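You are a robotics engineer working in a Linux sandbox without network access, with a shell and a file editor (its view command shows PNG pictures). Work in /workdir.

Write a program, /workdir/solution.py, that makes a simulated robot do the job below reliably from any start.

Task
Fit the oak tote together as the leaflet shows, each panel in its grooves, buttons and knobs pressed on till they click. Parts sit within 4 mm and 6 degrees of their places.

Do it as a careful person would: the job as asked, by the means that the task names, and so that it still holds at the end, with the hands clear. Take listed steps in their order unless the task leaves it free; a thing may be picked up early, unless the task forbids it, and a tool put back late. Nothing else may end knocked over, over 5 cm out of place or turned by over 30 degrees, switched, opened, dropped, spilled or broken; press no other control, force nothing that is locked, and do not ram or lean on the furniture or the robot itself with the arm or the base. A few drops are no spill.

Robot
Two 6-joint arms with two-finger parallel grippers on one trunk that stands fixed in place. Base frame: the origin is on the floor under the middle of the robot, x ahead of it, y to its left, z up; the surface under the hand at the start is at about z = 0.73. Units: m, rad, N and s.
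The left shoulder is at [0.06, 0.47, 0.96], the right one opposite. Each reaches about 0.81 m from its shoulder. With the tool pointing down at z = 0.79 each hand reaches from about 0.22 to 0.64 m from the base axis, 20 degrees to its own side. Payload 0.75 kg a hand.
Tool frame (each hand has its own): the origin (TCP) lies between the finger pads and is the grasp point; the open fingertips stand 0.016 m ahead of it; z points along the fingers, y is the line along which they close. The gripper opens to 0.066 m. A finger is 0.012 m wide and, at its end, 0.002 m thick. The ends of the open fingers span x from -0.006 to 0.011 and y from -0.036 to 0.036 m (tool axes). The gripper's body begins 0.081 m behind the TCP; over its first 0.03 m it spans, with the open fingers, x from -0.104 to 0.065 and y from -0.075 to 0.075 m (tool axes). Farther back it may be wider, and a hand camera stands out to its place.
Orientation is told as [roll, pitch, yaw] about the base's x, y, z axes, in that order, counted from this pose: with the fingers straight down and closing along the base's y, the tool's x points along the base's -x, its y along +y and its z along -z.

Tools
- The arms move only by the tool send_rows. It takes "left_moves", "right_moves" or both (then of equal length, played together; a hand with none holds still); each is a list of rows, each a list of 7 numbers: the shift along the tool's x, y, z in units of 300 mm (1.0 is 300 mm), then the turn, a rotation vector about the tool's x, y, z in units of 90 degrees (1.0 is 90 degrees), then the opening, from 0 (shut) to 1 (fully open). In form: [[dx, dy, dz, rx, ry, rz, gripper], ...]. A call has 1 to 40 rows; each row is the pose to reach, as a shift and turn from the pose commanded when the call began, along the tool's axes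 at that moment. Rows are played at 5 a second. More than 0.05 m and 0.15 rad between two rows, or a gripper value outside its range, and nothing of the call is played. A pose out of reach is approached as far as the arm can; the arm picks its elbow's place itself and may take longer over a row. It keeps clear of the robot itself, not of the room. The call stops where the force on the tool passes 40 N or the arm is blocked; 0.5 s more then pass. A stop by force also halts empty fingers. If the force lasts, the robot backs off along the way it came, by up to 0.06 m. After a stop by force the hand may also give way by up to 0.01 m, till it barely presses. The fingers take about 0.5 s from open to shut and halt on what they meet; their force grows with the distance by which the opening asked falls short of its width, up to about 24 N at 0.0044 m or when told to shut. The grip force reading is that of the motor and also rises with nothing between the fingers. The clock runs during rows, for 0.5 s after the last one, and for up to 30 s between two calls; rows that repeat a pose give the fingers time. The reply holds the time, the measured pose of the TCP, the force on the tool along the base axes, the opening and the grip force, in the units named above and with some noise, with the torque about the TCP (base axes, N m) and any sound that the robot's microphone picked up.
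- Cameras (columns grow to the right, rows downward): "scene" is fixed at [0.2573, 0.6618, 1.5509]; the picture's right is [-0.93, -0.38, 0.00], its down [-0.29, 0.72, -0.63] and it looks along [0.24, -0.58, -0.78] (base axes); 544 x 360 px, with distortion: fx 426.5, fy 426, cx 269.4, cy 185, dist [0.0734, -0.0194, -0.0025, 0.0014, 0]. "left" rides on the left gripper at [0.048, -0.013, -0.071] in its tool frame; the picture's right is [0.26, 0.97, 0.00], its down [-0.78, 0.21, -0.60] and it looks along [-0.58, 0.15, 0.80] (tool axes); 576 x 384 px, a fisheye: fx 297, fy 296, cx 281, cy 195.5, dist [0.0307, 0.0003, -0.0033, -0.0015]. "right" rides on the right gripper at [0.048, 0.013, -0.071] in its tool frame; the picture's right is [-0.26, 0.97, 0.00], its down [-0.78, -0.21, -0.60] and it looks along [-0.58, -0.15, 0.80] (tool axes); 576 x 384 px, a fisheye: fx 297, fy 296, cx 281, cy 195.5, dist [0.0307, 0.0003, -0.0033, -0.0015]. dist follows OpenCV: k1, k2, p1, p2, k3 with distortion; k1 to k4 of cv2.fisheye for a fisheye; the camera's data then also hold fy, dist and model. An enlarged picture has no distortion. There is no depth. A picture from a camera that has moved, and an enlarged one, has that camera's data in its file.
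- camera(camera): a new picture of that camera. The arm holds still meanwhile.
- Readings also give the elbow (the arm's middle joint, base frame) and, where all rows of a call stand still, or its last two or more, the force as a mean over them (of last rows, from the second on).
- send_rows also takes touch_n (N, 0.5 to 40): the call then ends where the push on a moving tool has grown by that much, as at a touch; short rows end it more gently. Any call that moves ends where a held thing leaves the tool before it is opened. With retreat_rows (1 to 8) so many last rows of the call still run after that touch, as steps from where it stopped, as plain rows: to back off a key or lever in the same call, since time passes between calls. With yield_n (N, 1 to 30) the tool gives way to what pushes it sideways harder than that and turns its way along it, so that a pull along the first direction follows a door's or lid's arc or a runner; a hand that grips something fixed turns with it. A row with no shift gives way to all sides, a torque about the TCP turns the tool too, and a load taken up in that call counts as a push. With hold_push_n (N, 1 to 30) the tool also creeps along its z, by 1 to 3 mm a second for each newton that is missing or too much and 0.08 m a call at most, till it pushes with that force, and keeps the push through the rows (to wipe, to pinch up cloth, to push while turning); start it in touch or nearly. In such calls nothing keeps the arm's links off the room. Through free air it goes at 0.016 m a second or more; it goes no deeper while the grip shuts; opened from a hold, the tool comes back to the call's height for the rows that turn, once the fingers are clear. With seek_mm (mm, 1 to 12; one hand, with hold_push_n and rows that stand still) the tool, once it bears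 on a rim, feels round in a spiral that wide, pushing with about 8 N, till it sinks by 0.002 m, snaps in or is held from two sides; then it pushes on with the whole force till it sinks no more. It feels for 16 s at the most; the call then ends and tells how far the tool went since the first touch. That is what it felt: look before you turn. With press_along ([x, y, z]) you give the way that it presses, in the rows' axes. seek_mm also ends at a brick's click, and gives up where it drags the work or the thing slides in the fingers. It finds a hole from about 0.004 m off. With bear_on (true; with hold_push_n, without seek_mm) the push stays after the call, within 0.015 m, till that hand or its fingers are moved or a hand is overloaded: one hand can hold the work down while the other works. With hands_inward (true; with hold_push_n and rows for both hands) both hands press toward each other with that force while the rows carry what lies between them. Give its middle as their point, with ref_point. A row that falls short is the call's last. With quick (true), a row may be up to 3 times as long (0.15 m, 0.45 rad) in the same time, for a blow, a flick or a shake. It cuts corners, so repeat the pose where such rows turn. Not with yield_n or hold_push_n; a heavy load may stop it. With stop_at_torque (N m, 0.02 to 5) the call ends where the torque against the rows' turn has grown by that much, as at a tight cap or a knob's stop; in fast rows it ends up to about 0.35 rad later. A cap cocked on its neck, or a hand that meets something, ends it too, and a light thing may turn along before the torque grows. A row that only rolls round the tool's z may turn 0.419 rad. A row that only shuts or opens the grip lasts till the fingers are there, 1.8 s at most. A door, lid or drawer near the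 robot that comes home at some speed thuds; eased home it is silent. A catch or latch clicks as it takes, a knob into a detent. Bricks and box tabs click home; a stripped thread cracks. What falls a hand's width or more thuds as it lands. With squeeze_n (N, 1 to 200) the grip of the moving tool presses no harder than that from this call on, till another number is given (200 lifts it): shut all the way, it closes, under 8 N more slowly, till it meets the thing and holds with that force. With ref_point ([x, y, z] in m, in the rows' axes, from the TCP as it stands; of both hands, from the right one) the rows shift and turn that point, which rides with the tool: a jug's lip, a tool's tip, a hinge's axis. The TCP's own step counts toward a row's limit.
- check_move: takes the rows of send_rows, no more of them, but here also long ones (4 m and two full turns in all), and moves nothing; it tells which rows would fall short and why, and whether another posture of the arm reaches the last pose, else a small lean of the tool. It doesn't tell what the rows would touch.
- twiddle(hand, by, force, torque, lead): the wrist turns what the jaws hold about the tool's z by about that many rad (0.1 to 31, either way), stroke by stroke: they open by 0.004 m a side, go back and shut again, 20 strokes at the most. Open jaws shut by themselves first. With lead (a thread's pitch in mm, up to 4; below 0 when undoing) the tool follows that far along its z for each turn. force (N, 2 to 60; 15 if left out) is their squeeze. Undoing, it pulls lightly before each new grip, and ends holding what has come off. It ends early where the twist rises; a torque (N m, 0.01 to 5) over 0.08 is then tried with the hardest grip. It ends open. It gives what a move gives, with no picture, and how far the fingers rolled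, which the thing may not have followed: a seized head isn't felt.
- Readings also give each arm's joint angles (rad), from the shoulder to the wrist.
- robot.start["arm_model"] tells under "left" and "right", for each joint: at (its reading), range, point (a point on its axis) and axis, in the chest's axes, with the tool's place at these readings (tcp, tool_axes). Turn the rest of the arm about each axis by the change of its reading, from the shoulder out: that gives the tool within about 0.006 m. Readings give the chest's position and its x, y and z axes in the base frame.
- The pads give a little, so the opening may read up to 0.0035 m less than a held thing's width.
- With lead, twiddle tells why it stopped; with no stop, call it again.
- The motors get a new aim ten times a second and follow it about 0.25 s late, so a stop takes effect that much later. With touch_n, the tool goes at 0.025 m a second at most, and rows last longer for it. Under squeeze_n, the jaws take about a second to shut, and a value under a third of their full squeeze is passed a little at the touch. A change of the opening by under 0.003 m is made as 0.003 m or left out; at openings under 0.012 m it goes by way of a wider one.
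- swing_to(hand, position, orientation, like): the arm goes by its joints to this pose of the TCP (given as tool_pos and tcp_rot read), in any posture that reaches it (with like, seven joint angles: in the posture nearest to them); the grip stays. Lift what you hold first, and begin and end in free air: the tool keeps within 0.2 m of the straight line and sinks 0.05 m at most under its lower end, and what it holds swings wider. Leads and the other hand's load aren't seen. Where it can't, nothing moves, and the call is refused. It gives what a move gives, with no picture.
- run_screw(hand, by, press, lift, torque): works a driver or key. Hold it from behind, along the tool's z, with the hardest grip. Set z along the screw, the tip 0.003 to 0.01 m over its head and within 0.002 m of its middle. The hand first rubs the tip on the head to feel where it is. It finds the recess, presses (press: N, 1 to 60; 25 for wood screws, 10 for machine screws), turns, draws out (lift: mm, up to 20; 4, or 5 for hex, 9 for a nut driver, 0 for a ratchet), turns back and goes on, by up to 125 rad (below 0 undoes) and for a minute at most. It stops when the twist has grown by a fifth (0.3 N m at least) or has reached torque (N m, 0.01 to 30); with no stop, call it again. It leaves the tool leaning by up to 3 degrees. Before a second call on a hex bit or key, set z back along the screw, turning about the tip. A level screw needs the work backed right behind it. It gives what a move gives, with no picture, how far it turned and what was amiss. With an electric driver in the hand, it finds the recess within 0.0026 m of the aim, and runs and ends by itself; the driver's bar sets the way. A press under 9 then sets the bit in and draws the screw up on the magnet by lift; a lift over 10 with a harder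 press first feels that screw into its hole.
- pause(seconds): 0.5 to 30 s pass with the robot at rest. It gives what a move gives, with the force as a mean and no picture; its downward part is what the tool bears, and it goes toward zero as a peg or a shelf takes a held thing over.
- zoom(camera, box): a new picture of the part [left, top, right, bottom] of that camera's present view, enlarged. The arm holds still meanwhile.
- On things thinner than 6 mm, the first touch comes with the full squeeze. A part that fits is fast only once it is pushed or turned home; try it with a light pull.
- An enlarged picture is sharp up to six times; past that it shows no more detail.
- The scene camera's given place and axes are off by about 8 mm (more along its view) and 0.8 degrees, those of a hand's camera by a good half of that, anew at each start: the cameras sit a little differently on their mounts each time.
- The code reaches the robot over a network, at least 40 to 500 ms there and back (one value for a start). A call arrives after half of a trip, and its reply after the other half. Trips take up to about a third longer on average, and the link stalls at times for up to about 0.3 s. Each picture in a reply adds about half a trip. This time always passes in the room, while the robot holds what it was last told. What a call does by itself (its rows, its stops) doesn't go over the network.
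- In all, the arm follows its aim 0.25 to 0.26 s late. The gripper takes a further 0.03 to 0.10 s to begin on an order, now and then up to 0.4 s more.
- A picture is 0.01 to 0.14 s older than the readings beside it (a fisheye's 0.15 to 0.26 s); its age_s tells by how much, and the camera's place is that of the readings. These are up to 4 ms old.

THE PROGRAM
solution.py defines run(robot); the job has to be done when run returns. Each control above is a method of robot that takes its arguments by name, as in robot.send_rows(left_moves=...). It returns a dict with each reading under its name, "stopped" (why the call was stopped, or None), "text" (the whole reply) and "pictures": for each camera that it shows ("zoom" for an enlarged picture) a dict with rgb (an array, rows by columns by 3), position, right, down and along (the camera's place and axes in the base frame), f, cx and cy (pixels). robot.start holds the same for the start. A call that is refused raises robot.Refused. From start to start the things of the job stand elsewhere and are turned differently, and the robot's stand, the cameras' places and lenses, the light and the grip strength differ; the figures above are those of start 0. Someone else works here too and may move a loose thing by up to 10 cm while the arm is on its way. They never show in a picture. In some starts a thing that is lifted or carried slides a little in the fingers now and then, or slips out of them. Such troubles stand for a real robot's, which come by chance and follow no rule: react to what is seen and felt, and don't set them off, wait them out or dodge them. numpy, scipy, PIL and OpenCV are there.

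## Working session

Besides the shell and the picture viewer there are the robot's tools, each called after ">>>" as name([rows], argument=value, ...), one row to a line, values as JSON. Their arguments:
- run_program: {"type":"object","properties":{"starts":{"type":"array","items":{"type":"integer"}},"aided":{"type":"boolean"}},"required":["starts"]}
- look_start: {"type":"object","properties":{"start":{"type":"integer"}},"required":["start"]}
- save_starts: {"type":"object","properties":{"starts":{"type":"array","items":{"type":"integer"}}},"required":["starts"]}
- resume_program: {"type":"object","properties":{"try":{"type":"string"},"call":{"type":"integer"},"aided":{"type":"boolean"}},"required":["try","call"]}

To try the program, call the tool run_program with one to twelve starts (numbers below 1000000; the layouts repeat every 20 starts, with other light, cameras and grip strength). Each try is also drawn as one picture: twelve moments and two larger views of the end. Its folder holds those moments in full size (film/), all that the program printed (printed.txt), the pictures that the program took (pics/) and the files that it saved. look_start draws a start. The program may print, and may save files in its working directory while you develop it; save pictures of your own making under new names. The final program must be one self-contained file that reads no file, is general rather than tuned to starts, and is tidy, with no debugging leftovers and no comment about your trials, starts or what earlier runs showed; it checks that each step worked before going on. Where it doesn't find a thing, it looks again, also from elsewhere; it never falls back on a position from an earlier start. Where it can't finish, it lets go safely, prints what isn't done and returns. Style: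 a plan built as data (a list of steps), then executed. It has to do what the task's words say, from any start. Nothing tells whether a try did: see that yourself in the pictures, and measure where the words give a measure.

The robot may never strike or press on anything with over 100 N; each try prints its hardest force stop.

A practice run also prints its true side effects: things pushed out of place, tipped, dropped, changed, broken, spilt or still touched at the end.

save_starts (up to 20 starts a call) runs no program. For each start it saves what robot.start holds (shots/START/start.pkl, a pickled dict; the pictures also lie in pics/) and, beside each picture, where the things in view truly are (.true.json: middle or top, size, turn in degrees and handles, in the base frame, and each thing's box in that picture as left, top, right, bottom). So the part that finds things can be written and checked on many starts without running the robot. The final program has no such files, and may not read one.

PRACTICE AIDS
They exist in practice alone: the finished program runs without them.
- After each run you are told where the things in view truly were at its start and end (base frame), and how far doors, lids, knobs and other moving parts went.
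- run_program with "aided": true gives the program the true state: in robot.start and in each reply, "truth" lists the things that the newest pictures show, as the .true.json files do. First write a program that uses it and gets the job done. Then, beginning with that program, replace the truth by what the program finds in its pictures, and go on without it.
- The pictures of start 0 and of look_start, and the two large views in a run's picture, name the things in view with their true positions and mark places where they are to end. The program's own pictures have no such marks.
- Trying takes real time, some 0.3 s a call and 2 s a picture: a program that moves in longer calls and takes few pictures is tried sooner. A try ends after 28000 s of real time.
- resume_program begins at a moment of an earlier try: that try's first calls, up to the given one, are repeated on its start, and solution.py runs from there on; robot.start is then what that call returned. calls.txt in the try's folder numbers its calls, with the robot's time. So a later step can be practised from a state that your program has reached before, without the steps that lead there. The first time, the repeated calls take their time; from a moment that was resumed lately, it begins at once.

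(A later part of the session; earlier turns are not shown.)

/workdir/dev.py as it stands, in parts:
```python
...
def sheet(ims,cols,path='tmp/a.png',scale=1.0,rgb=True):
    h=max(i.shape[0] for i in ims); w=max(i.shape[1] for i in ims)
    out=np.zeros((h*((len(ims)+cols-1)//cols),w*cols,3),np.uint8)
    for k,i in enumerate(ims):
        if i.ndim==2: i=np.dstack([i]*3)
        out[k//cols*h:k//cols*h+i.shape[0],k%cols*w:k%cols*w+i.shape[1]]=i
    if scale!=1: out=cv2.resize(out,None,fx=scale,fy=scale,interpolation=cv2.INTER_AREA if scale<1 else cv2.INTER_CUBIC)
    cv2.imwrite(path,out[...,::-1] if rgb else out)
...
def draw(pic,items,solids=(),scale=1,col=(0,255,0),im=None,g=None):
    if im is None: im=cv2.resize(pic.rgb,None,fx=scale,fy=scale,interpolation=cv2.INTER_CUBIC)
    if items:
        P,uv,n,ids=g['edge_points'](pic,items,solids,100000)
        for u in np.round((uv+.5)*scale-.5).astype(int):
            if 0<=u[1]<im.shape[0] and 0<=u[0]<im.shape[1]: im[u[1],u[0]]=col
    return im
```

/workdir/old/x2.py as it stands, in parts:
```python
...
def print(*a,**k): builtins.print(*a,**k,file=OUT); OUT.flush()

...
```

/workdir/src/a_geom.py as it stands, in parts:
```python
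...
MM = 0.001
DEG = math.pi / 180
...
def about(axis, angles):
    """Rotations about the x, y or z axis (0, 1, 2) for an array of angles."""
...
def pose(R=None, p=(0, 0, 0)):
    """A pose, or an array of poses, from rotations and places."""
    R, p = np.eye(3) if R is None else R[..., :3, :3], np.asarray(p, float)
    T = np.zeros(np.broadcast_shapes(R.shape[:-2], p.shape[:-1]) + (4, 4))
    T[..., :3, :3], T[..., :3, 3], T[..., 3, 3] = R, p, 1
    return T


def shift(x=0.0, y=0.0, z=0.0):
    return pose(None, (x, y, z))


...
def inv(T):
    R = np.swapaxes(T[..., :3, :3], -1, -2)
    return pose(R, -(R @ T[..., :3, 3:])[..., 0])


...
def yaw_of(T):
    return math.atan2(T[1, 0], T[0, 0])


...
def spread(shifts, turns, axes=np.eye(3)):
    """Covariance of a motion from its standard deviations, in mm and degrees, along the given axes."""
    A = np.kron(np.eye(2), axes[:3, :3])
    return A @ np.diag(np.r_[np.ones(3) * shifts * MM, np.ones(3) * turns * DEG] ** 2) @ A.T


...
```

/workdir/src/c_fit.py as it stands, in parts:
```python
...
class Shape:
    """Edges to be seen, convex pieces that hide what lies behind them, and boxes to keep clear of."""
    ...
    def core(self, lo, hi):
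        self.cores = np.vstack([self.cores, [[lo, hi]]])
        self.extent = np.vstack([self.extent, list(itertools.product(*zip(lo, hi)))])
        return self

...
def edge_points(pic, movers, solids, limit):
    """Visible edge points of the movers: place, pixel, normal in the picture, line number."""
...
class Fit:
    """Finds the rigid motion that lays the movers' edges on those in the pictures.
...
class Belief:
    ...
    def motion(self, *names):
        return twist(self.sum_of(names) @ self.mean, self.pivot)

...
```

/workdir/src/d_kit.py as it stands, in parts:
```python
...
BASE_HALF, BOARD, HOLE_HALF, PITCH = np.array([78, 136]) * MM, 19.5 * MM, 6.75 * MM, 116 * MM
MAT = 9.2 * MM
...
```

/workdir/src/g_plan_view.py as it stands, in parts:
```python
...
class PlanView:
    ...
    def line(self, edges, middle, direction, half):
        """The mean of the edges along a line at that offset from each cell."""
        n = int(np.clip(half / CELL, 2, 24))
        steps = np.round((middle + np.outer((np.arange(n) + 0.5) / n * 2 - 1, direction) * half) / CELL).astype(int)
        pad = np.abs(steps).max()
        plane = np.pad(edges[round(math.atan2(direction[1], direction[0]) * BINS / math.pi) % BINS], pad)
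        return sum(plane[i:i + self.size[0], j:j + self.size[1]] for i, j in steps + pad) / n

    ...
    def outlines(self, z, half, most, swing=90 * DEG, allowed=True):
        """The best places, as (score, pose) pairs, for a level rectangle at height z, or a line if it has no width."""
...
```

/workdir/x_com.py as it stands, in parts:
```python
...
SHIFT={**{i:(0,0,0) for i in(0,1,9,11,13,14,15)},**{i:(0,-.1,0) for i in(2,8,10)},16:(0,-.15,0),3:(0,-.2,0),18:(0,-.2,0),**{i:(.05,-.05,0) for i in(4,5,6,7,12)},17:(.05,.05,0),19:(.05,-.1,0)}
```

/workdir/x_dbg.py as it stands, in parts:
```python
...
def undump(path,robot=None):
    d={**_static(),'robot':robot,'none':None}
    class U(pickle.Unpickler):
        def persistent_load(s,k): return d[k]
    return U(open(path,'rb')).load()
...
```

```bash
cd /workdir && cat src/j_job.py; for f in x_com.py x_dbg.py x_hooks.py x_run.py rs.sh mk.sh off.py t_d1.py e1.py; do echo "#### $f"; cat $f; done
```

```text
# --------------------------------------------------------------------------------------
# The plan, in the leaflet's order
# --------------------------------------------------------------------------------------
class Step:
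    """One part to fit. `place` is its pose on the base board; each of `mates` names the part that takes it, the
    point of the new part that enters first, and how high above its place the new part then is."""

    def __init__(self, name, kind, place, mates, tolerance, clicks=False):
        self.name, self.kind, self.place, self.mates, self.clicks = name, kind, place, mates, clicks
        self.tolerance = np.array(tolerance) * MM
        self.rise = max(height for _, _, height in mates)


def leaflet_plan():
    rows, sides, half = {"far": 1, "near": -1}, {"left": 1, "right": -1}, PITCH / 2
    tenon = [("base", (0, 0, -TENON_LENGTH), TENON_LENGTH)]
    end, low, middle = half - POST_HALF + GROOVE_DEPTH / 2, -PANEL_HEIGHT / 2, PANEL_HEIGHT / 2
    corners = [(f"{row} {side}", x * half, y * PITCH) for row, x in rows.items() for side, y in sides.items()]
    plan = [Step(f"{row} tall post", "tall post", upright((x * half, 0, 0), math.pi / 2), tenon, (0.7, 0.7))
            for row, x in rows.items()]
    plan += [Step(f"{corner} post", "corner post", upright((x, y, 0), math.atan2(-y / 2, -x) - math.pi / 4), tenon,
                  (0.7, 0.7)) for corner, x, y in corners]
    plan += [Step(f"{corner} panel", "panel", upright((x, y / 2, middle), math.copysign(math.pi / 2, y)),
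                  [(f"{corner.split()[0]} tall post", (-end, 0, low), TALL_BODY),
                   (f"{corner} post", (end, 0, low), CORNER_BODY)], (0.5, 0.3)) for corner, x, y in corners]
    plan += [Step(f"{side} end panel", "panel", upright((0, y * PITCH, middle)),
                  [(f"{row} {side} post", (x * end, 0, low), CORNER_BODY) for row, x in rows.items()], (0.5, 0.3))
             for side, y in sides.items()]
    plan += [Step(f"{corner} button", "button", shift(x, y, CORNER_BODY),
                  [(f"{corner} post", (0, 0, 0), CORNER_TOP - CORNER_BODY)], (0.5, 0.5), True) for corner, x, y in corners]
    plan += [Step("bar", "bar", shift(z=TALL_BODY + BAR_HALF[2]),
                  [(f"{row} tall post", (x * half, 0, -BAR_HALF[2]), TALL_TOP - TALL_BODY) for row, x in rows.items()],
                  (0.5, 0.5))]
    plan += [Step(f"{row} knob", "knob", shift(x * half, 0, TALL_BODY + 2 * BAR_HALF[2]),
                  [(f"{row} tall post", (0, 0, 0), TALL_TOP - TALL_BODY - 2 * BAR_HALF[2])], (0.5, 0.5), True)
             for row, x in rows.items()]
    return plan


PANEL_HEIGHT = 71 * MM
PLAN = leaflet_plan()
PLACES = {"base": np.eye(4), **{step.name: step.place for step in PLAN}}


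# --------------------------------------------------------------------------------------
# Fitting one held part to the tote
# --------------------------------------------------------------------------------------
class Fitting:
    def __init__(self, job, step, arm, alike):
        self.job, self.room, self.hands, self.step, self.arm = job, job.room, job.hands, step, arm
        self.thing, self.watcher, self.looks = arm.held, None, 0
        arm.hold = arm.hold @ inv(alike)
        self.thing.T = arm.tool() @ arm.hold
        self.mates = [job.tote[name] for name, _, _ in step.mates]
        self.leads = np.array([point for _, point, _ in step.mates], float)
        self.heights = np.array([height for _, _, height in step.mates])
        self.openings = [apply(inv(PLACES[name]) @ step.place, point) + UP * height for name, point, height in step.mates]

    def mouths(self):
        return np.array([apply(mate.T, point) for mate, point in zip(self.mates, self.openings)])

    def goal(self):
        """The part's pose when it is home, from where its mates stand."""
        base, mouths = self.job.tote["base"].T, self.mouths()
        R = (base @ self.step.place)[:3, :3]
        if len(mouths) > 1:
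            wanted, listed = mouths[1] - mouths[0], R @ (self.leads[1] - self.leads[0])
            R = about(2, math.atan2(wanted[1], wanted[0]) - math.atan2(listed[1], listed[0])) @ R
        return pose(R, np.mean(mouths - np.outer(self.heights, base[:3, 2]) - self.leads @ R.T, 0))

    def tool_at(self, height, goal=None):
        return (self.goal() if goal is None else goal) @ shift(z=height) @ inv(self.arm.hold)

    def misses(self):
        """Where the part's leading points are from their mouths, in the part's axes."""
        return (apply(self.thing.T, self.leads) - self.mouths()) @ self.goal()[:3, :3]

    def look(self, which):
        """Measures the part against its mates, with the working hand's camera and the watching one."""
        room, arm, thing, base = self.room, self.arm, self.thing, self.job.tote["base"]
        self.job.level_tote()
        mouths = self.mouths()
        pivot, posts = mouths[which].mean(0), [mate for mate in self.mates if mate is not base]
        around = (mouths[which, None] + np.array(square(0, 0, 0.03)) @ np.eye(2, 3)).reshape(-1, 3)
        corners = thing.corners()
        corners[:, 2] = np.minimum(corners[:, 2], pivot[2] + 0.05)
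        pics = [arm.picture(np.vstack([around, corners]), 0.01)]
        if self.watcher:
            pics.append(self.watcher.picture(np.vstack([around, mouths, thing.corners()]), 0.025))
        self.hands.inspect(arm, pics[0])
        tool = arm.tool(pics[0].q)
        slid = 0.7 if self.looks else 2.0
        self.looks += 1
        priors = {"tote": carried(spread((slid, slid, 0.7), (0.15, 0.15, 0.35 * slid)), base.T[:3, 3], pivot),
                  "watcher": spread(1.2, 0.25),
                  thing: carried(spread((1.2, 0.4, 1.2), (0.5, 1.5, 0.5), tool), apply(tool, PINCH), pivot)}
        priors.update({post: carried(spread((0.6, 0.6, 0.15), (0.5, 0.5, 2.5)), post.T[:3, 3], pivot) for post in posts})
        belief = Belief(pivot, priors)
        rest = [part for part in self.job.tote.values() if part not in posts]
        self.scores = []
        for pic, extra in zip(pics, ((), ("watcher",))):
            for things, names in [(rest, ("tote",))] + [([post], ("tote", post)) for post in posts] + [([thing], (thing,))]:
                found = belief.observe(pic, [one.solid() for one in things], names + extra, room.solids(pic.arm, things))
                self.scores.append(found.score)
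        for part in self.job.tote.values():
            part.T = belief.motion("tote", part) @ part.T
        thing.T = belief.motion(thing) @ thing.T
        arm.hold = inv(tool) @ thing.T
        self.belief, self.pics = belief, pics

    def enter(self, which):
        """Gets the leading points numbered `which`, which are level with each other, into their mouths."""
        arm, height = self.arm, self.heights[which[0]]
        for attempt in range(8):
            arm.slide(self.tool_at(height + 9 * MM))
            self.look(which)
            goal = self.goal()
            goal = moved(goal, np.mean(self.mouths()[which] - apply(goal @ shift(z=height), self.leads[which]), 0))
            T, point = self.tool_at(height, goal), apply(arm.hold, self.leads[which].mean(0))
            if turn_between(T, arm.tool()) > 3 * DEG or norm(self.misses()[which, :2].mean(0)) > 5 * MM:
                continue
            arm.slide(moved(T, UP * HOVER), pace=3 * MM)
            arm.edge_in(T, point, goal[:2, :2].T / self.step.tolerance[:, None], (0.4 if len(which) > 1 else 0.8) * DEG)
            arm.plunge(T, point, 5 * MM)
            self.look(which)
            if self.misses()[which, 2].max() < -2 * MM:
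                return
        raise Trouble(f"the {self.step.name} does not go in")

    def seat(self):
        arm = self.arm
        for extra in (0, 2 * MM, 4 * MM):
            arm.slide(self.tool_at(-extra), pace=6 * MM, learn=0)
            if (self.misses()[:, 2] + self.heights).min() < MM:
                return

    def press(self):
        arm = self.arm
        start = arm.aim
        for k in range(14):
            arm.send([moved(start, -UP * (3 * k + d) * MM) for d in (1.5, 3, 3)])
            say('   press', k, *(self.misses() * 1e3), brief(arm), extra(arm.reply))
            if 'click' in arm.reply["text"] or arm.reply["stopped"]:
                break
        self.look([0])
        arm.send([blend(arm.aim, arm.command(arm.q), s) for s in (0.3, 0.6, 1, 1)])
        say('   eased', *(self.misses() * 1e3), brief(arm), extra(arm.reply))

    def run(self):
        room, arm, step = self.room, self.arm, self.step
        poses = [self.tool_at(step.rise + 0.02), self.tool_at(step.rise / 2), self.tool_at(0),
                 backed(self.tool_at(0), STANDOFF)]
        room.make_way(arm, poses)
        room.go(arm, poses[0])
        self.hands.check_hold(arm)
        mouths = self.mouths()
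        if room.watch(room.other(arm), np.vstack([mouths + UP * MM, mouths + UP * 8 * MM]), poses):
            self.watcher = room.other(arm)
        for height in sorted(set(self.heights), reverse=True):
            self.enter(np.flatnonzero(self.heights == height))
        self.press() if step.clicks else self.seat()
        self.hands.let_go(arm)


# --------------------------------------------------------------------------------------
# The whole job
# --------------------------------------------------------------------------------------
class Job:
    def __init__(self, robot):
        self.room = Room(robot)
        self.hands, self.tote = Hands(self.room), {}
        self.planner = self.hands.planner

    def level_tote(self):
        """Stands the fitted parts upright on the level board again, each where it was last seen on it."""
        seen = self.tote["base"].T
        base = upright((*seen[:2, 3], self.floor), yaw_of(seen))
        for name, part in self.tote.items():
            T = inv(seen) @ part.T
            part.T = base @ upright((*T[:2, 3], PLACES[name][2, 3]), yaw_of(T))

    def pick_best(self, step, values):
        """Picks up the loose part that is easiest to bring to the step's place."""
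        options = []
        for thing in self.room.all(step.kind):
            for arm in self.room.arms if thing not in self.tote.values() else ():
                costs = self.planner.picks(arm, thing) + values[arm]
                options.append((costs.min(), thing, arm, HANDLING[step.kind].G[costs.argmin()]))
        cost, thing, arm, G = min(options, key=lambda option: option[0])
        if cost >= NEVER:
            raise Trouble(f"no grasp brings a {step.kind} to its place")
        self.hands.pick(arm, thing, G)

    def advance(self, step):
        """Makes the next move of a step: picks a part up, passes it on, sets it down or fits it."""
        room, planner, how = self.room, self.planner, HANDLING[step.kind]
        goal, rise = self.tote["base"].T @ step.place, step.rise + 0.02
        direct, values = planner.values(Thing(step.kind, goal), goal, rise)
        arm = next((arm for arm in room.arms if arm.held), None)
        if arm is None:
            return self.pick_best(step, values)
        thing, G = arm.held, inv(arm.hold)
        fitting = planner.fits(arm, thing, G[None], goal, rise)[:, 0] + how.cost(G)
        passing = how.passes_from(G) + values[room.other(arm)]
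        resting, spot = planner.resting_place(arm, thing, direct) if fitting.min() > RESTING else (NEVER, None)
        for k in np.argsort(passing)[:12]:
            place = planner.meeting(arm, thing, G, how.G[k]) if passing[k] < min(fitting.min(), resting, NEVER) else None
            if place is not None:
                return self.hands.hand_over(arm, how.G[k], place)
        if resting < min(fitting.min(), NEVER):
            return self.hands.set_down(arm, spot)
        if fitting.min() >= NEVER:
            raise Trouble(f"no grasp brings the {step.kind} to its place")
        Fitting(self, step, arm, how.alike[fitting.argmin()]).run()
        self.tote[step.name] = thing

    def do(self, step):
        for _ in range(10):
            if step.name not in self.tote:
                self.advance(step)
#### x_com.py
def from_truth(room,cal,start):
    B=cal.base.T; room.things=[cal.base]; d=SHIFT[start%20]; W=B@shift(-.48-d[0],-.01-d[1],-.7587); S=W@shift(*d)
    room.things+=[Thing('stand',S@shift(.435,.258,.7586)),Thing('rack',S@shift(.45,-.23,.7392))]
    for k,x,y,z,a in TRUTH[start%20]:
        off={'corner post':.0485-.0162,'tall post':.0925-.0162,'button':.009}.get(k,0)
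        room.things.append(Thing(k,W@upright((x,y,z-off),a*DEG)))
    room.furniture=Boxes.between([[(.2,-1,0),(1.2,1,.73)],[(.95,-1,0),(1.2,1,2)]]).at(W)+Boxes.between([(.2809,-.3874,.7),(.6378,.4085,.7392)]).at(S)
    room.mat=Boxes.between([(.2809,-.3874,.7),(.6378,.4085,.7392)]).at(S)
    room.furniture+=Boxes.between([(0,-.25,0),(.02,.25,.3)]).at(S@pose(about(1,25*DEG),(.665,0,.73)))
SHIFT={**{i:(0,0,0) for i in(0,1,9,11,13,14,15)},**{i:(0,-.1,0) for i in(2,8,10)},16:(0,-.15,0),3:(0,-.2,0),18:(0,-.2,0),**{i:(.05,-.05,0) for i in(4,5,6,7,12)},17:(.05,.05,0),19:(.05,-.1,0)}
#### x_dbg.py
import builtins, pickle, time, os, io, glob, traceback
OUT=open('out.txt','w')
def say(*a,**k): builtins.print(*a,**k,file=OUT); OUT.flush()
np.set_printoptions(precision=1,suppress=True,linewidth=200)
def tw(v): return np.r_[v[:3]*1e3,v[3:]/DEG]
START=int(os.getcwd().split('start')[-1]) if 'start' in os.getcwd() else 0
NSH=[0]
def show(name,pic,movers,solids=()):
    im=pic.rgb.copy()
    for col,m in zip([(0,255,0),(0,255,255),(255,0,255),(255,255,0)]*19,movers):
        P,uv,n,ids=edge_points(pic,[m],[x for x in movers if x is not m]+list(solids),100000)
        u=np.round(uv).astype(int); im[u[:,1],u[:,0]]=col
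    NSH[0]+=1; cv2.putText(im,f'{NSH[0]} {name}',(4,16),0,.55,(255,255,255),1)
    cv2.imwrite(f'v{NSH[0]:03d}.jpg',im[...,::-1],[1,92]); return NSH[0]
def gname(G):
    z=G[:3,2]; return f'p{np.round(apply(G,PINCH)*1e3)} az{math.degrees(math.atan2(z[1],z[0])):.0f} t{math.degrees(math.acos(-z[2])):.0f}'
def extra(r): return [l for l in r['text'].split('\n') if l and not l.startswith(('t:','left_','right_','chest','left j','right j'))]
def brief(arm):
    r=arm.reply; n=arm.name
    return f"F{r[n+'_contact_force']} gap {r[n+'_finger_gap']*1e3:.1f}"
class Proxy:
    def __init__(s,robot,n=0): s.r=robot; s.n=n; s.start=robot.start; s.Refused=robot.Refused; s.t=0
    def __getattr__(s,name):
        def call(**k):
            r=getattr(s.r,name)(**k); s.n+=1; s.t=r.get('t',s.t)
            if name in('send_rows','pause') and (extra(r) or r['stopped']): say(f'   !! call {s.n}',r['stopped'],extra(r))
            return r
        return call
def _static():
    d={'cls:'+k:v for k,v in globals().items() if isinstance(v,type) and v.__module__==Thing.__module__}
    d.update({'shape:'+k:v for k,v in SHAPES.items()}); d.update({f'f{k}':v for k,v in enumerate(FINGERS)}); d.update({'step:'+s.name:s for s in PLAN}); return d
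def dump(obj,path):
    ids={id(v):k for k,v in _static().items()}
    class P(pickle.Pickler):
        def persistent_id(s,o):
            if type(o) is Proxy: return 'robot'
            if isinstance(o,np.ndarray) and o.ndim==3 and o.dtype==np.float32 and o.size>1e5: return 'none'
            return ids.get(id(o))
    with open(path,'wb') as f: P(f).dump(obj)
def undump(path,robot=None):
    d={**_static(),'robot':robot,'none':None}
    class U(pickle.Unpickler):
        def persistent_load(s,k): return d[k]
    return U(open(path,'rb')).load()
def hook(cls,name):
    def deco(f):
        old=getattr(cls,name); setattr(cls,name,lambda *a,**k:f(old,*a,**k))
    return deco
ROB=[None]
def stamp(): return f'[{ROB[0].n} t{ROB[0].t:.0f} cpu{time.process_time():.0f}]'
def checkpoint(job,tag):
    os.makedirs('ck',exist_ok=True); dump(job,f'ck/{ROB[0].n}.pkl'); say(stamp(),'CHECKPOINT',tag)
#### x_hooks.py
@hook(Hands,'locate')
def _(old,s,thing,pics,*a,**k):
    f=old(s,thing,pics,*a,**k)
    if thing is not pics[0].arm.held:
        n=show('take',pics[0],[(thing.shape,f.motion@thing.T)],s.room.solids(pics[0].arm,[thing])); say(f'  see v{n}',tw(f.twist),f'{f.score:.2f}/{f.support:.0f}')
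    s.lastpic=pics[0]
    return f
@hook(Hands,'inspect')
def _(old,s,arm,pic=None):
    h=arm.hold; f=old(s,arm,pic); n=0
    if pic is None: n=show('hold',s.lastpic,[arm.held.solid()])
    s.lastpic=None
    say(f'  hold v{n}',tw(untwist(arm.hold@inv(h),PINCH)),f'{f.score:.2f}/{f.support:.0f}',f'gap {arm.gap*1e3:.1f}'); return f
@hook(Hands,'pick')
def _(old,s,arm,thing,G):
    say(stamp(),'pick',arm.name,thing.kind,np.round(thing.T[:3,3]*1e3),gname(G)); return old(s,arm,thing,G)
@hook(Hands,'hand_over')
def _(old,s,arm,G,place):
    say(stamp(),'hand over from',arm.name,gname(G),'at',np.round(place[:3,3]*1e3)); return old(s,arm,G,place)
@hook(Fitting,'look')
def _(old,s,which):
    old(s,which); os.makedirs('looks',exist_ok=True); ns=[]
    for pic,ex in zip(s.pics,((),('watcher',))):
        M=s.belief.motion(*ex); things=[s.thing]+s.mates+[p for p in s.job.tote.values() if p not in s.mates]
        ns.append(show(s.step.name,pic,[(t.shape,M@t.T) for t in things],s.room.solids(pic.arm,things)))
    dump(s,f'looks/{ns[0]}.pkl')
    say(f'  look v{ns}','miss',*(s.misses()*1e3),'rot',rotvec(inv(s.goal())@s.thing.T)/DEG,'scores',np.round(np.array(s.scores)*100).astype(int),'tote',tw(s.belief.sum_of(['tote'])@s.belief.mean)[:3],'w',tw(s.belief.sum_of(['watcher'])@s.belief.mean)[:3],brief(s.arm))
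    Fitting.now=s
@hook(Arm,'edge_in')
def _(old,s,T,point,*a):
    n=ROB[0].n; old(s,T,point,*a); say('  edged',ROB[0].n-n,*(Fitting.now.misses()*1e3),'rot',rotvec(inv(Fitting.now.goal())@s.held.T)/DEG,brief(s))
@hook(Arm,'plunge')
def _(old,s,T,point,*a):
    n=ROB[0].n; r=old(s,T,point,*a); say('  plunged',ROB[0].n-n,*(Fitting.now.misses()*1e3),brief(s)); return r
@hook(Fitting,'seat')
def _(old,s):
    n=ROB[0].n; r=old(s); say('  seated',ROB[0].n-n,*((s.misses()+np.outer(s.heights,UP))*1e3),brief(s.arm)); return r
@hook(Fitting,'run')
def _(old,s):
    say(stamp(),'fit',s.arm.name,gname(shift(*-s.goal()[:3,3])@s.tool_at(0))); return old(s)
@hook(Hands,'set_down')
def _(old,s,arm,place):
    say(stamp(),'set down',arm.name,'at',np.round(place[:3,3]*1e3)); return old(s,arm,place)
@hook(Hands,'let_go')
def _(old,s,arm):
    say('  let go at',arm.held.T[:3,3]*1e3,(arm.tool()@arm.hold)[2,3]*1e3//.1/10,rotvec(arm.tool()@arm.hold@inv(upright((0,0,0),yaw_of(arm.held.T))))[:2]/DEG,brief(arm)); return old(s,arm)
@hook(Job,'advance')
def _(old,s,step):
    checkpoint(s,step.name); return old(s,step)
#### x_run.py
def run(robot):
    import json
    cfg=json.load(open('/workdir/cfg.json')); ROB[0]=robot=Proxy(robot)
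    if cfg.get('resume'):
        job=undump(cfg['resume'],robot); robot.n=int(os.path.basename(cfg['resume'])[:-4])
    else:
        job=Job(robot)
    try:
        if cfg.get('exec'): exec(open('/workdir/'+cfg['exec']).read(),globals(),{'job':job}); return
        for k in cfg['steps']:
            step=PLAN[k]
            if step.name not in job.tote:
                job.do(step)
        checkpoint(job,'end')
    except Exception: say(traceback.format_exc())
#### rs.sh
#!/bin/bash
# rs.sh RUNPREFIX CALL STEPS [EXECFILE]: build a dev solution that resumes there (RUNPREFIX - = fresh); STEPS = python expr e.g. "range(6)" or "[7,9]"
cd /workdir
python - "$@" <<'P'
import sys,json,glob,os
a=sys.argv[1:]; c={'steps':list(eval(a[2]))}
if a[0]!='-':
    c['resume']=sorted(glob.glob(f'/workdir/runs/{a[0]}*'))[0]+f'/ck/{a[1]}.pkl'; assert os.path.exists(c['resume'])
if len(a)>3: c['exec']=a[3]
json.dump(c,open('cfg.json','w'))
P
./mk.sh x_dbg.py x_truth.py x_com.py x_hooks.py x_run.py
#### mk.sh
#!/bin/bash
cd /workdir; cat src/*.py "$@" > solution.py; python -m py_compile solution.py; date +%T
#### off.py
# offline use of checkpoints / looks: from off import *
from load import *
import builtins
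_src=open('/workdir/x_dbg.py').read().replace("open('out.txt','w')","sys.stdout").replace("cv2.imwrite(f'v{","cv2.imwrite(f'/workdir/tmp/v{")
for _c in list(globals().values()):
    if isinstance(_c,type) and _c.__name__ in globals() and _c.__module__=='load': _c.__module__=__name__
import load as _l
exec(compile(_src,'x_dbg','exec'),_l.__dict__); exec(open('/workdir/x_truth.py').read()+open('/workdir/x_com.py').read(),_l.__dict__)
from load import *
def rundir(p): return last(int(p)) if p[0]=='-' else sorted(glob.glob(f'/workdir/runs/{p}*'))[0]
def ck(p,n): return undump(f'{rundir(p)}/ck/{n}.pkl')
def lk(p,n): return undump(f'{rundir(p)}/looks/{n}.pkl')
#### t_d1.py
from off import *
np.set_printoptions(precision=0,suppress=True)
import time
for n in map(int,sys.argv[1:]):
    job,base,pics=undump(f'runs/024_start{n}/survey.pkl'); B=base.T; d=SHIFT[n]; W=shift(.48+d[0],.01+d[1],.7587)@inv(B)
    t=time.time(); pv=PlanView(pics,B[:3,3]-(.27,.5,0),B[:3,3]+(.33,.52,0)); mat=B[2,3]-BOARD; tab=mat-MAT
    def rep(name,c,kind=None):
        out=[]
        for s,T in c:
            p=(W@T)[:3,3]; ok=min([norm(p[:2]-t[1:3]) for t in TRUTH[n] if t[0]==kind],default=1)<.014
            out.append(f"{'*' if ok else ''}{s*100:.0f}"+('' if kind else f"{p[:2]*1e3}{yaw_of(T)/DEG:.0f}"))
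        print(f'  {name:14s}',*out,f'({time.time()-t:.0f}s)')
    print(n)
    rep('mat',pv.outlines(mat,(.1785,.398),2,10*DEG))
    rep('stand',pv.outlines(mat+BOARD,(.11,.0544),2))
    rep('leaflet',pv.outlines(tab,(0,.21),3,20*DEG,pv.xy[...,0]>B[0,3]+.18))
    rep('panel',pv.outlines(mat+.0745,(.0495,.0025),8),'panel')
    rep('tall',pv.outlines(mat+BOARD+TALL_BODY,(POST_HALF,)*2,4),'tall post')
    for z in (tab,mat): rep('up',pv.outlines(z+.0874,(POST_HALF,)*2,7),'corner post')
    for z in (tab,mat,mat+.01,mat+.02): rep('lying',pv.outlines(z+.0257,(.0356,POST_HALF),6),'corner post')
    for z in (tab,mat): rep('bar',pv.outlines(z+.019,(.073,.013),3),'bar')
    rep('bar side',pv.outlines(tab+.026,(.073,.0096),3),'bar')
    rep('button',pv.blobs(mat+.007,.016,.42,9,6),'button'); rep('knob',pv.blobs(mat+.012,.013,.1,.42,4))
#### e1.py
room=job.room
@hook(Calibration,'add')
def _(old,s,pic,f,T): say(' sight',pic.arm.name,f'{f.score:.2f}/{f.support:.0f}'); old(s,pic,f,T)
base,pics=calibrate(room); say(stamp(),len(pics),base.T[:3,3]*1e3,yaw_of(base.T)/DEG)
pics+=look_round(room,base); say(stamp(),len(pics))
dump((job,base,pics),'survey.pkl')
```

```bash
cd /workdir && cat load.py dev.py vs.py t_v.py; head -c 1500 x_truth.py; echo; export OMP_NUM_THREADS=1 OPENBLAS_NUM_THREADS=1; python t_d1.py 3 14 | cut -c1-250
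```

```text
from dev import *
for _f in sorted(glob.glob('/workdir/src/*.py')): exec(compile(open(_f).read(),_f,'exec'))
import pickle,glob,os,json,sys
import numpy as np, cv2
np.set_printoptions(precision=4,suppress=True,linewidth=160)
def sheet(ims,cols,path='tmp/a.png',scale=1.0,rgb=True):
    h=max(i.shape[0] for i in ims); w=max(i.shape[1] for i in ims)
    out=np.zeros((h*((len(ims)+cols-1)//cols),w*cols,3),np.uint8)
    for k,i in enumerate(ims):
        if i.ndim==2: i=np.dstack([i]*3)
        out[k//cols*h:k//cols*h+i.shape[0],k%cols*w:k%cols*w+i.shape[1]]=i
    if scale!=1: out=cv2.resize(out,None,fx=scale,fy=scale,interpolation=cv2.INTER_AREA if scale<1 else cv2.INTER_CUBIC)
    cv2.imwrite(path,out[...,::-1] if rgb else out)
def last(n=-1): return sorted(glob.glob('runs/*'))[n]
def draw(pic,items,solids=(),scale=1,col=(0,255,0),im=None,g=None):
    if im is None: im=cv2.resize(pic.rgb,None,fx=scale,fy=scale,interpolation=cv2.INTER_CUBIC)
    if items:
        P,uv,n,ids=g['edge_points'](pic,items,solids,100000)
        for u in np.round((uv+.5)*scale-.5).astype(int):
            if 0<=u[1]<im.shape[0] and 0<=u[0]<im.shape[1]: im[u[1],u[0]]=col
    return im
# usage: vs.py run|-1 cols scale n1 n2 ... (or a-b): sheet of the overlay pictures
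from dev import *
run=sys.argv[1]; run=last(int(run)) if run[0]=='-' else sorted(glob.glob(f'runs/{run}*'))[0]
ns=[]
for a in sys.argv[4:]:
    ns+=list(range(int(a.split('-')[0]),int(a.split('-')[-1])+1))
ims=[cv2.imread(f'{run}/v{n:03d}.jpg') for n in ns if os.path.exists(f'{run}/v{n:03d}.jpg')]
sheet(ims,int(sys.argv[2]),scale=float(sys.argv[3]),rgb=False)
from off import *
job,base,pics=undump(rundir(sys.argv[1])+'/survey.pkl')
sheet([p.rgb for p in pics],7,scale=.42)
TRUTH={0: [('corner post', 0.591, 0.397, 0.787, -169.0), ('corner post', 0.593, 0.229, 0.787, 108.0), ('corner post', 0.356, 0.16, 0.787, -177.0), ('corner post', 0.533, 0.177, 0.787, -68.0), ('tall post', 0.52, 0.225, 0.835, -90.0), ('tall post', 0.52, 0.291, 0.835, -90.0), ('panel', 0.335, -0.23, 0.778, -90.0), ('panel', 0.381, -0.23, 0.778, -90.0), ('panel', 0.427, -0.23, 0.778, -90.0), ('panel', 0.473, -0.23, 0.778, -90.0), ('panel', 0.519, -0.23, 0.778, -90.0), ('panel', 0.565, -0.23, 0.778, -90.0), ('bar', 0.307, -0.034, 0.749, 59.0), ('button', 0.274, 0.323, 0.746, -153.0), ('button', 0.631, 0.167, 0.748, -100.0), ('button', 0.379, 0.342, 0.748, -111.0)], 1: [('corner post', 0.571, 0.217, 0.787, -99.0), ('corner post', 0.44, 0.457, 0.754, 147.0), ('corner post', 0.629, 0.241, 0.787, -39.0), ('corner post', 0.271, 0.362, 0.778, -55.0), ('tall post', 0.52, 0.225, 0.835, -90.0), ('tall post', 0.52, 0.291, 0.835, -90.0), ('panel', 0.335, -0.23, 0.778, -90.0), ('panel', 0.381, -0.23, 0.778, -90.0), ('panel', 0.427, -0.23, 0.778, -90.0), ('panel', 0.473, -0.23, 0.778, -90.0), ('panel', 0.519, -0.23, 0.778, -90.0), ('panel', 0.565, -0.23, 0.778, -90.0), ('bar', 0.342, -0.07, 0.749, 112.0), ('button', 0.409, 0.186, 0.748, -28.0), ('button', 0.303, 0.288, 0.748, 88.0), ('button', 0.605, 0.359, 0.748, 87.0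)], 2: [('corner post', 0.307, -0.138, 0.787, -28.0), ('corner post', 0.296, 0.326, 0.778, 145.0), ('corner post', 0.495, 0.357, 0.752, 83.0), ('corner post', 0.306, -0.029, 0.
3
  mat            58[ 460. -190.]-0 41[460. -80.]-0 (3s)
  stand          68[435.  58.]0 53[399.  58.]0 (5s)
  leaflet        64[ 662. -126.]1 60[ 662. -148.]1 58[662. -86.]1 (6s)
  panel          *65 *63 *62 *61 *59 *58 49 49 (7s)
  tall           *51 *46 43 43 (8s)
  up             *41 *40 39 39 39 38 38 (9s)
  up             *66 *54 *52 39 38 38 37 (10s)
  lying          *47 45 44 42 41 40 (11s)
  lying          *67 47 46 46 45 43 (13s)
  lying          *42 42 42 40 40 38 (14s)
  lying          41 41 38 38 38 38 (15s)
  bar            43 *42 39 (16s)
  bar            57 52 50 (17s)
  bar side       *57 53 48 (18s)
  button         *76 71 *69 *65 4 3 (18s)
  knob           81[ 306. -242.]0 66[ 284. -347.]0 57[ 670. -278.]0 56[ 670. -176.]0 (19s)
14
  mat            56[460.  10.]0 42[460. 122.]0 (3s)
  stand          64[434. 258.]0 51[398. 258.]0 (5s)
  leaflet        58[714.  90.]-7 51[704.  20.]-8 51[702.  -4.]-7 (6s)
  panel          *65 *64 *62 *61 *61 *54 48 47 (7s)
  tall           *53 *47 44 41 (8s)
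  up             *45 *40 *40 *40 40 35 35 (9s)
  up             *68 *59 *57 38 37 36 36 (10s)
  lying          43 *43 42 42 41 40 (12s)
  lying          45 44 42 40 40 39 (13s)
  lying          42 40 40 *38 37 36 (14s)
  lying          40 40 *39 38 38 37 (15s)
  bar            *52 47 45 (16s)
  bar            *65 59 56 (17s)
  bar side       *53 52 51 (17s)
  button         *88 79 *68 *55 8 7 (18s)
  knob           90[594. -88.]0 69[ 400. -318.]0 53[700. -62.]0 50[714.  40.]0 (18s)
```

View /workdir/start0/pics/000_scene.png

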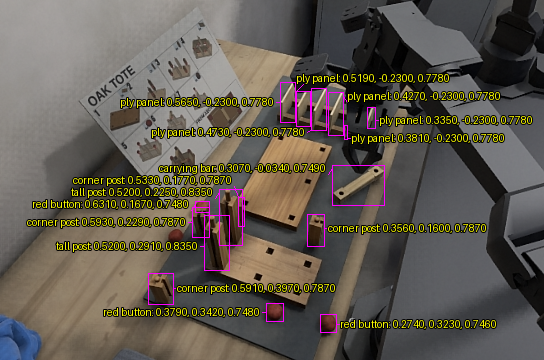

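```bash
cd /workdir && git init -q 2>/dev/null; cat > .gitignore <<'E'
runs/
shots/
tmp/
start0/
pics/
__pycache__/
E
git add -A >/dev/null 2>&1; git -c user.name=me -c user.email=me@x commit -qm "state at context 5" ; git log --oneline | head -3
cat > t_d2.py <<'E'
from off import *
np.set_printoptions(precision=1,suppress=True)
def leaflet_shape():
    return Shape(5*MM).line((0,-.21,0),(0,.21,0)).line((0,-.21,0),(0,-.21,.297)).line((0,.21,0),(0,.21,.297)).line((0,-.21,.297),(0,.21,.297)).core((0,-.21,0),(.002,.21,.297))
ims=[]
for n in map(int,sys.argv[1:]):
    job,base,pics=undump(f'runs/024_start{n}/survey.pkl'); B=base.T; d=SHIFT[n]; W=shift(.48+d[0],.01+d[1],.7587)@inv(B)
    pv=PlanView(pics,B[:3,3]-(.27,.5,0),B[:3,3]+(.33,.52,0)); mat=B[2,3]-BOARD; tab=mat-MAT
    s,T=pv.outlines(tab,(0,.21),3,20*DEG,pv.xy[...,0]>B[0,3]+.18)[0]
    S=leaflet_shape(); res=[]
    for dy in np.arange(-.12,.121,.03):
        G=T@pose(about(1,37*DEG),(0,dy,0))
        f=Fit(pics,[(S,G)],[],G[:3,3],spread((2,12,2),(0.3,4,.7),T),40,100); res.append((f.score,f.motion@G))
    res.sort(key=lambda r:-r[0])
    print(n,*[f"{s:.2f}{(W@G)[:3,3]*1e3} yaw{yaw_of(G)/DEG:.0f} lean{math.acos(G[2,2])/DEG:.0f}|" for s,G in res[:3]])
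    G=res[0][1]
    k=np.argsort([-len(edge_points(p,[(S,G)],[],9999)[0]) for p in pics])[:3]
    ims+=[draw(pics[i],[(S,G)],g=globals()) for i in k]
sheet(ims,6,scale=.5)
E
export OMP_NUM_THREADS=1 OPENBLAS_NUM_THREADS=1; time python t_d2.py 3 14 1 12
```

```text
3 0.65[ 658.9 -125.   735. ] yaw0 lean30| 0.65[ 658.9 -125.   735. ] yaw0 lean30| 0.44[658.8 -76.  734.9] yaw-1 lean33|bash: git: command not found
bash: git: command not found
Traceback (most recent call last):
  File "/workdir/t_d2.py", line 18, in <module>
    ims+=[draw(pics[i],[(S,G)],g=globals()) for i in k]
          ~~~~^^^^^^^^^^^^^^^^^^^^^^^^^^^^^
  File "/workdir/dev.py", line 16, in draw
    P,uv,n,ids=g['edge_points'](pic,items,solids,100000)
               ~~~~~~~~~~~~~~~~^^^^^^^^^^^^^^^^^^^^^^^^^
  File "/workdir/src/c_fit.py", line 148, in edge_points
    keep = keep[~hidden(eye, P[keep], solids + [(s, pic.T @ T) for s, T in pic.screens])]
                                      ~~~~~~~^~~~~~~~~~~~~~~~~~~~~~~~~~~~~~~~~~~~~~~~~~
TypeError: can only concatenate tuple (not "list") to tuple

real	0m5.869s
user	0m5.596s
sys	0m0.264s
```

```bash
cd /workdir && rm .gitignore; mkdir -p bak && cp -r src bak/src_c5; sed -i 's/edge_points.\](pic,items,solids,100000)/edge_points'"'"'](pic,items,list(solids),100000)/' dev.py; export OMP_NUM_THREADS=1 OPENBLAS_NUM_THREADS=1; time python t_d2.py 3 14 1 12
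```

```text
3 0.65[ 658.9 -125.   735. ] yaw0 lean30| 0.65[ 658.9 -125.   735. ] yaw0 lean30| 0.44[658.8 -76.  734.9] yaw-1 lean33|
14 0.61[709.4  89.6 735.7] yaw-7 lean30| 0.61[709.3  89.6 735.7] yaw-7 lean30| 0.40[715.8 138.3 735.4] yaw-8 lean30|
1 0.65[706.  -69.2 735. ] yaw-8 lean30| 0.43[713.3 -20.5 734.1] yaw-8 lean30| 0.43[713.3 -20.5 734.2] yaw-8 lean30|
12 0.50[768.8  21.2 731.6] yaw-4 lean30| 0.50[768.9  21.2 731.6] yaw-4 lean30| 0.39[773.2  70.4 730.3] yaw-4 lean28|
real	0m25.739s
user	0m25.388s
sys	0m0.611s
```

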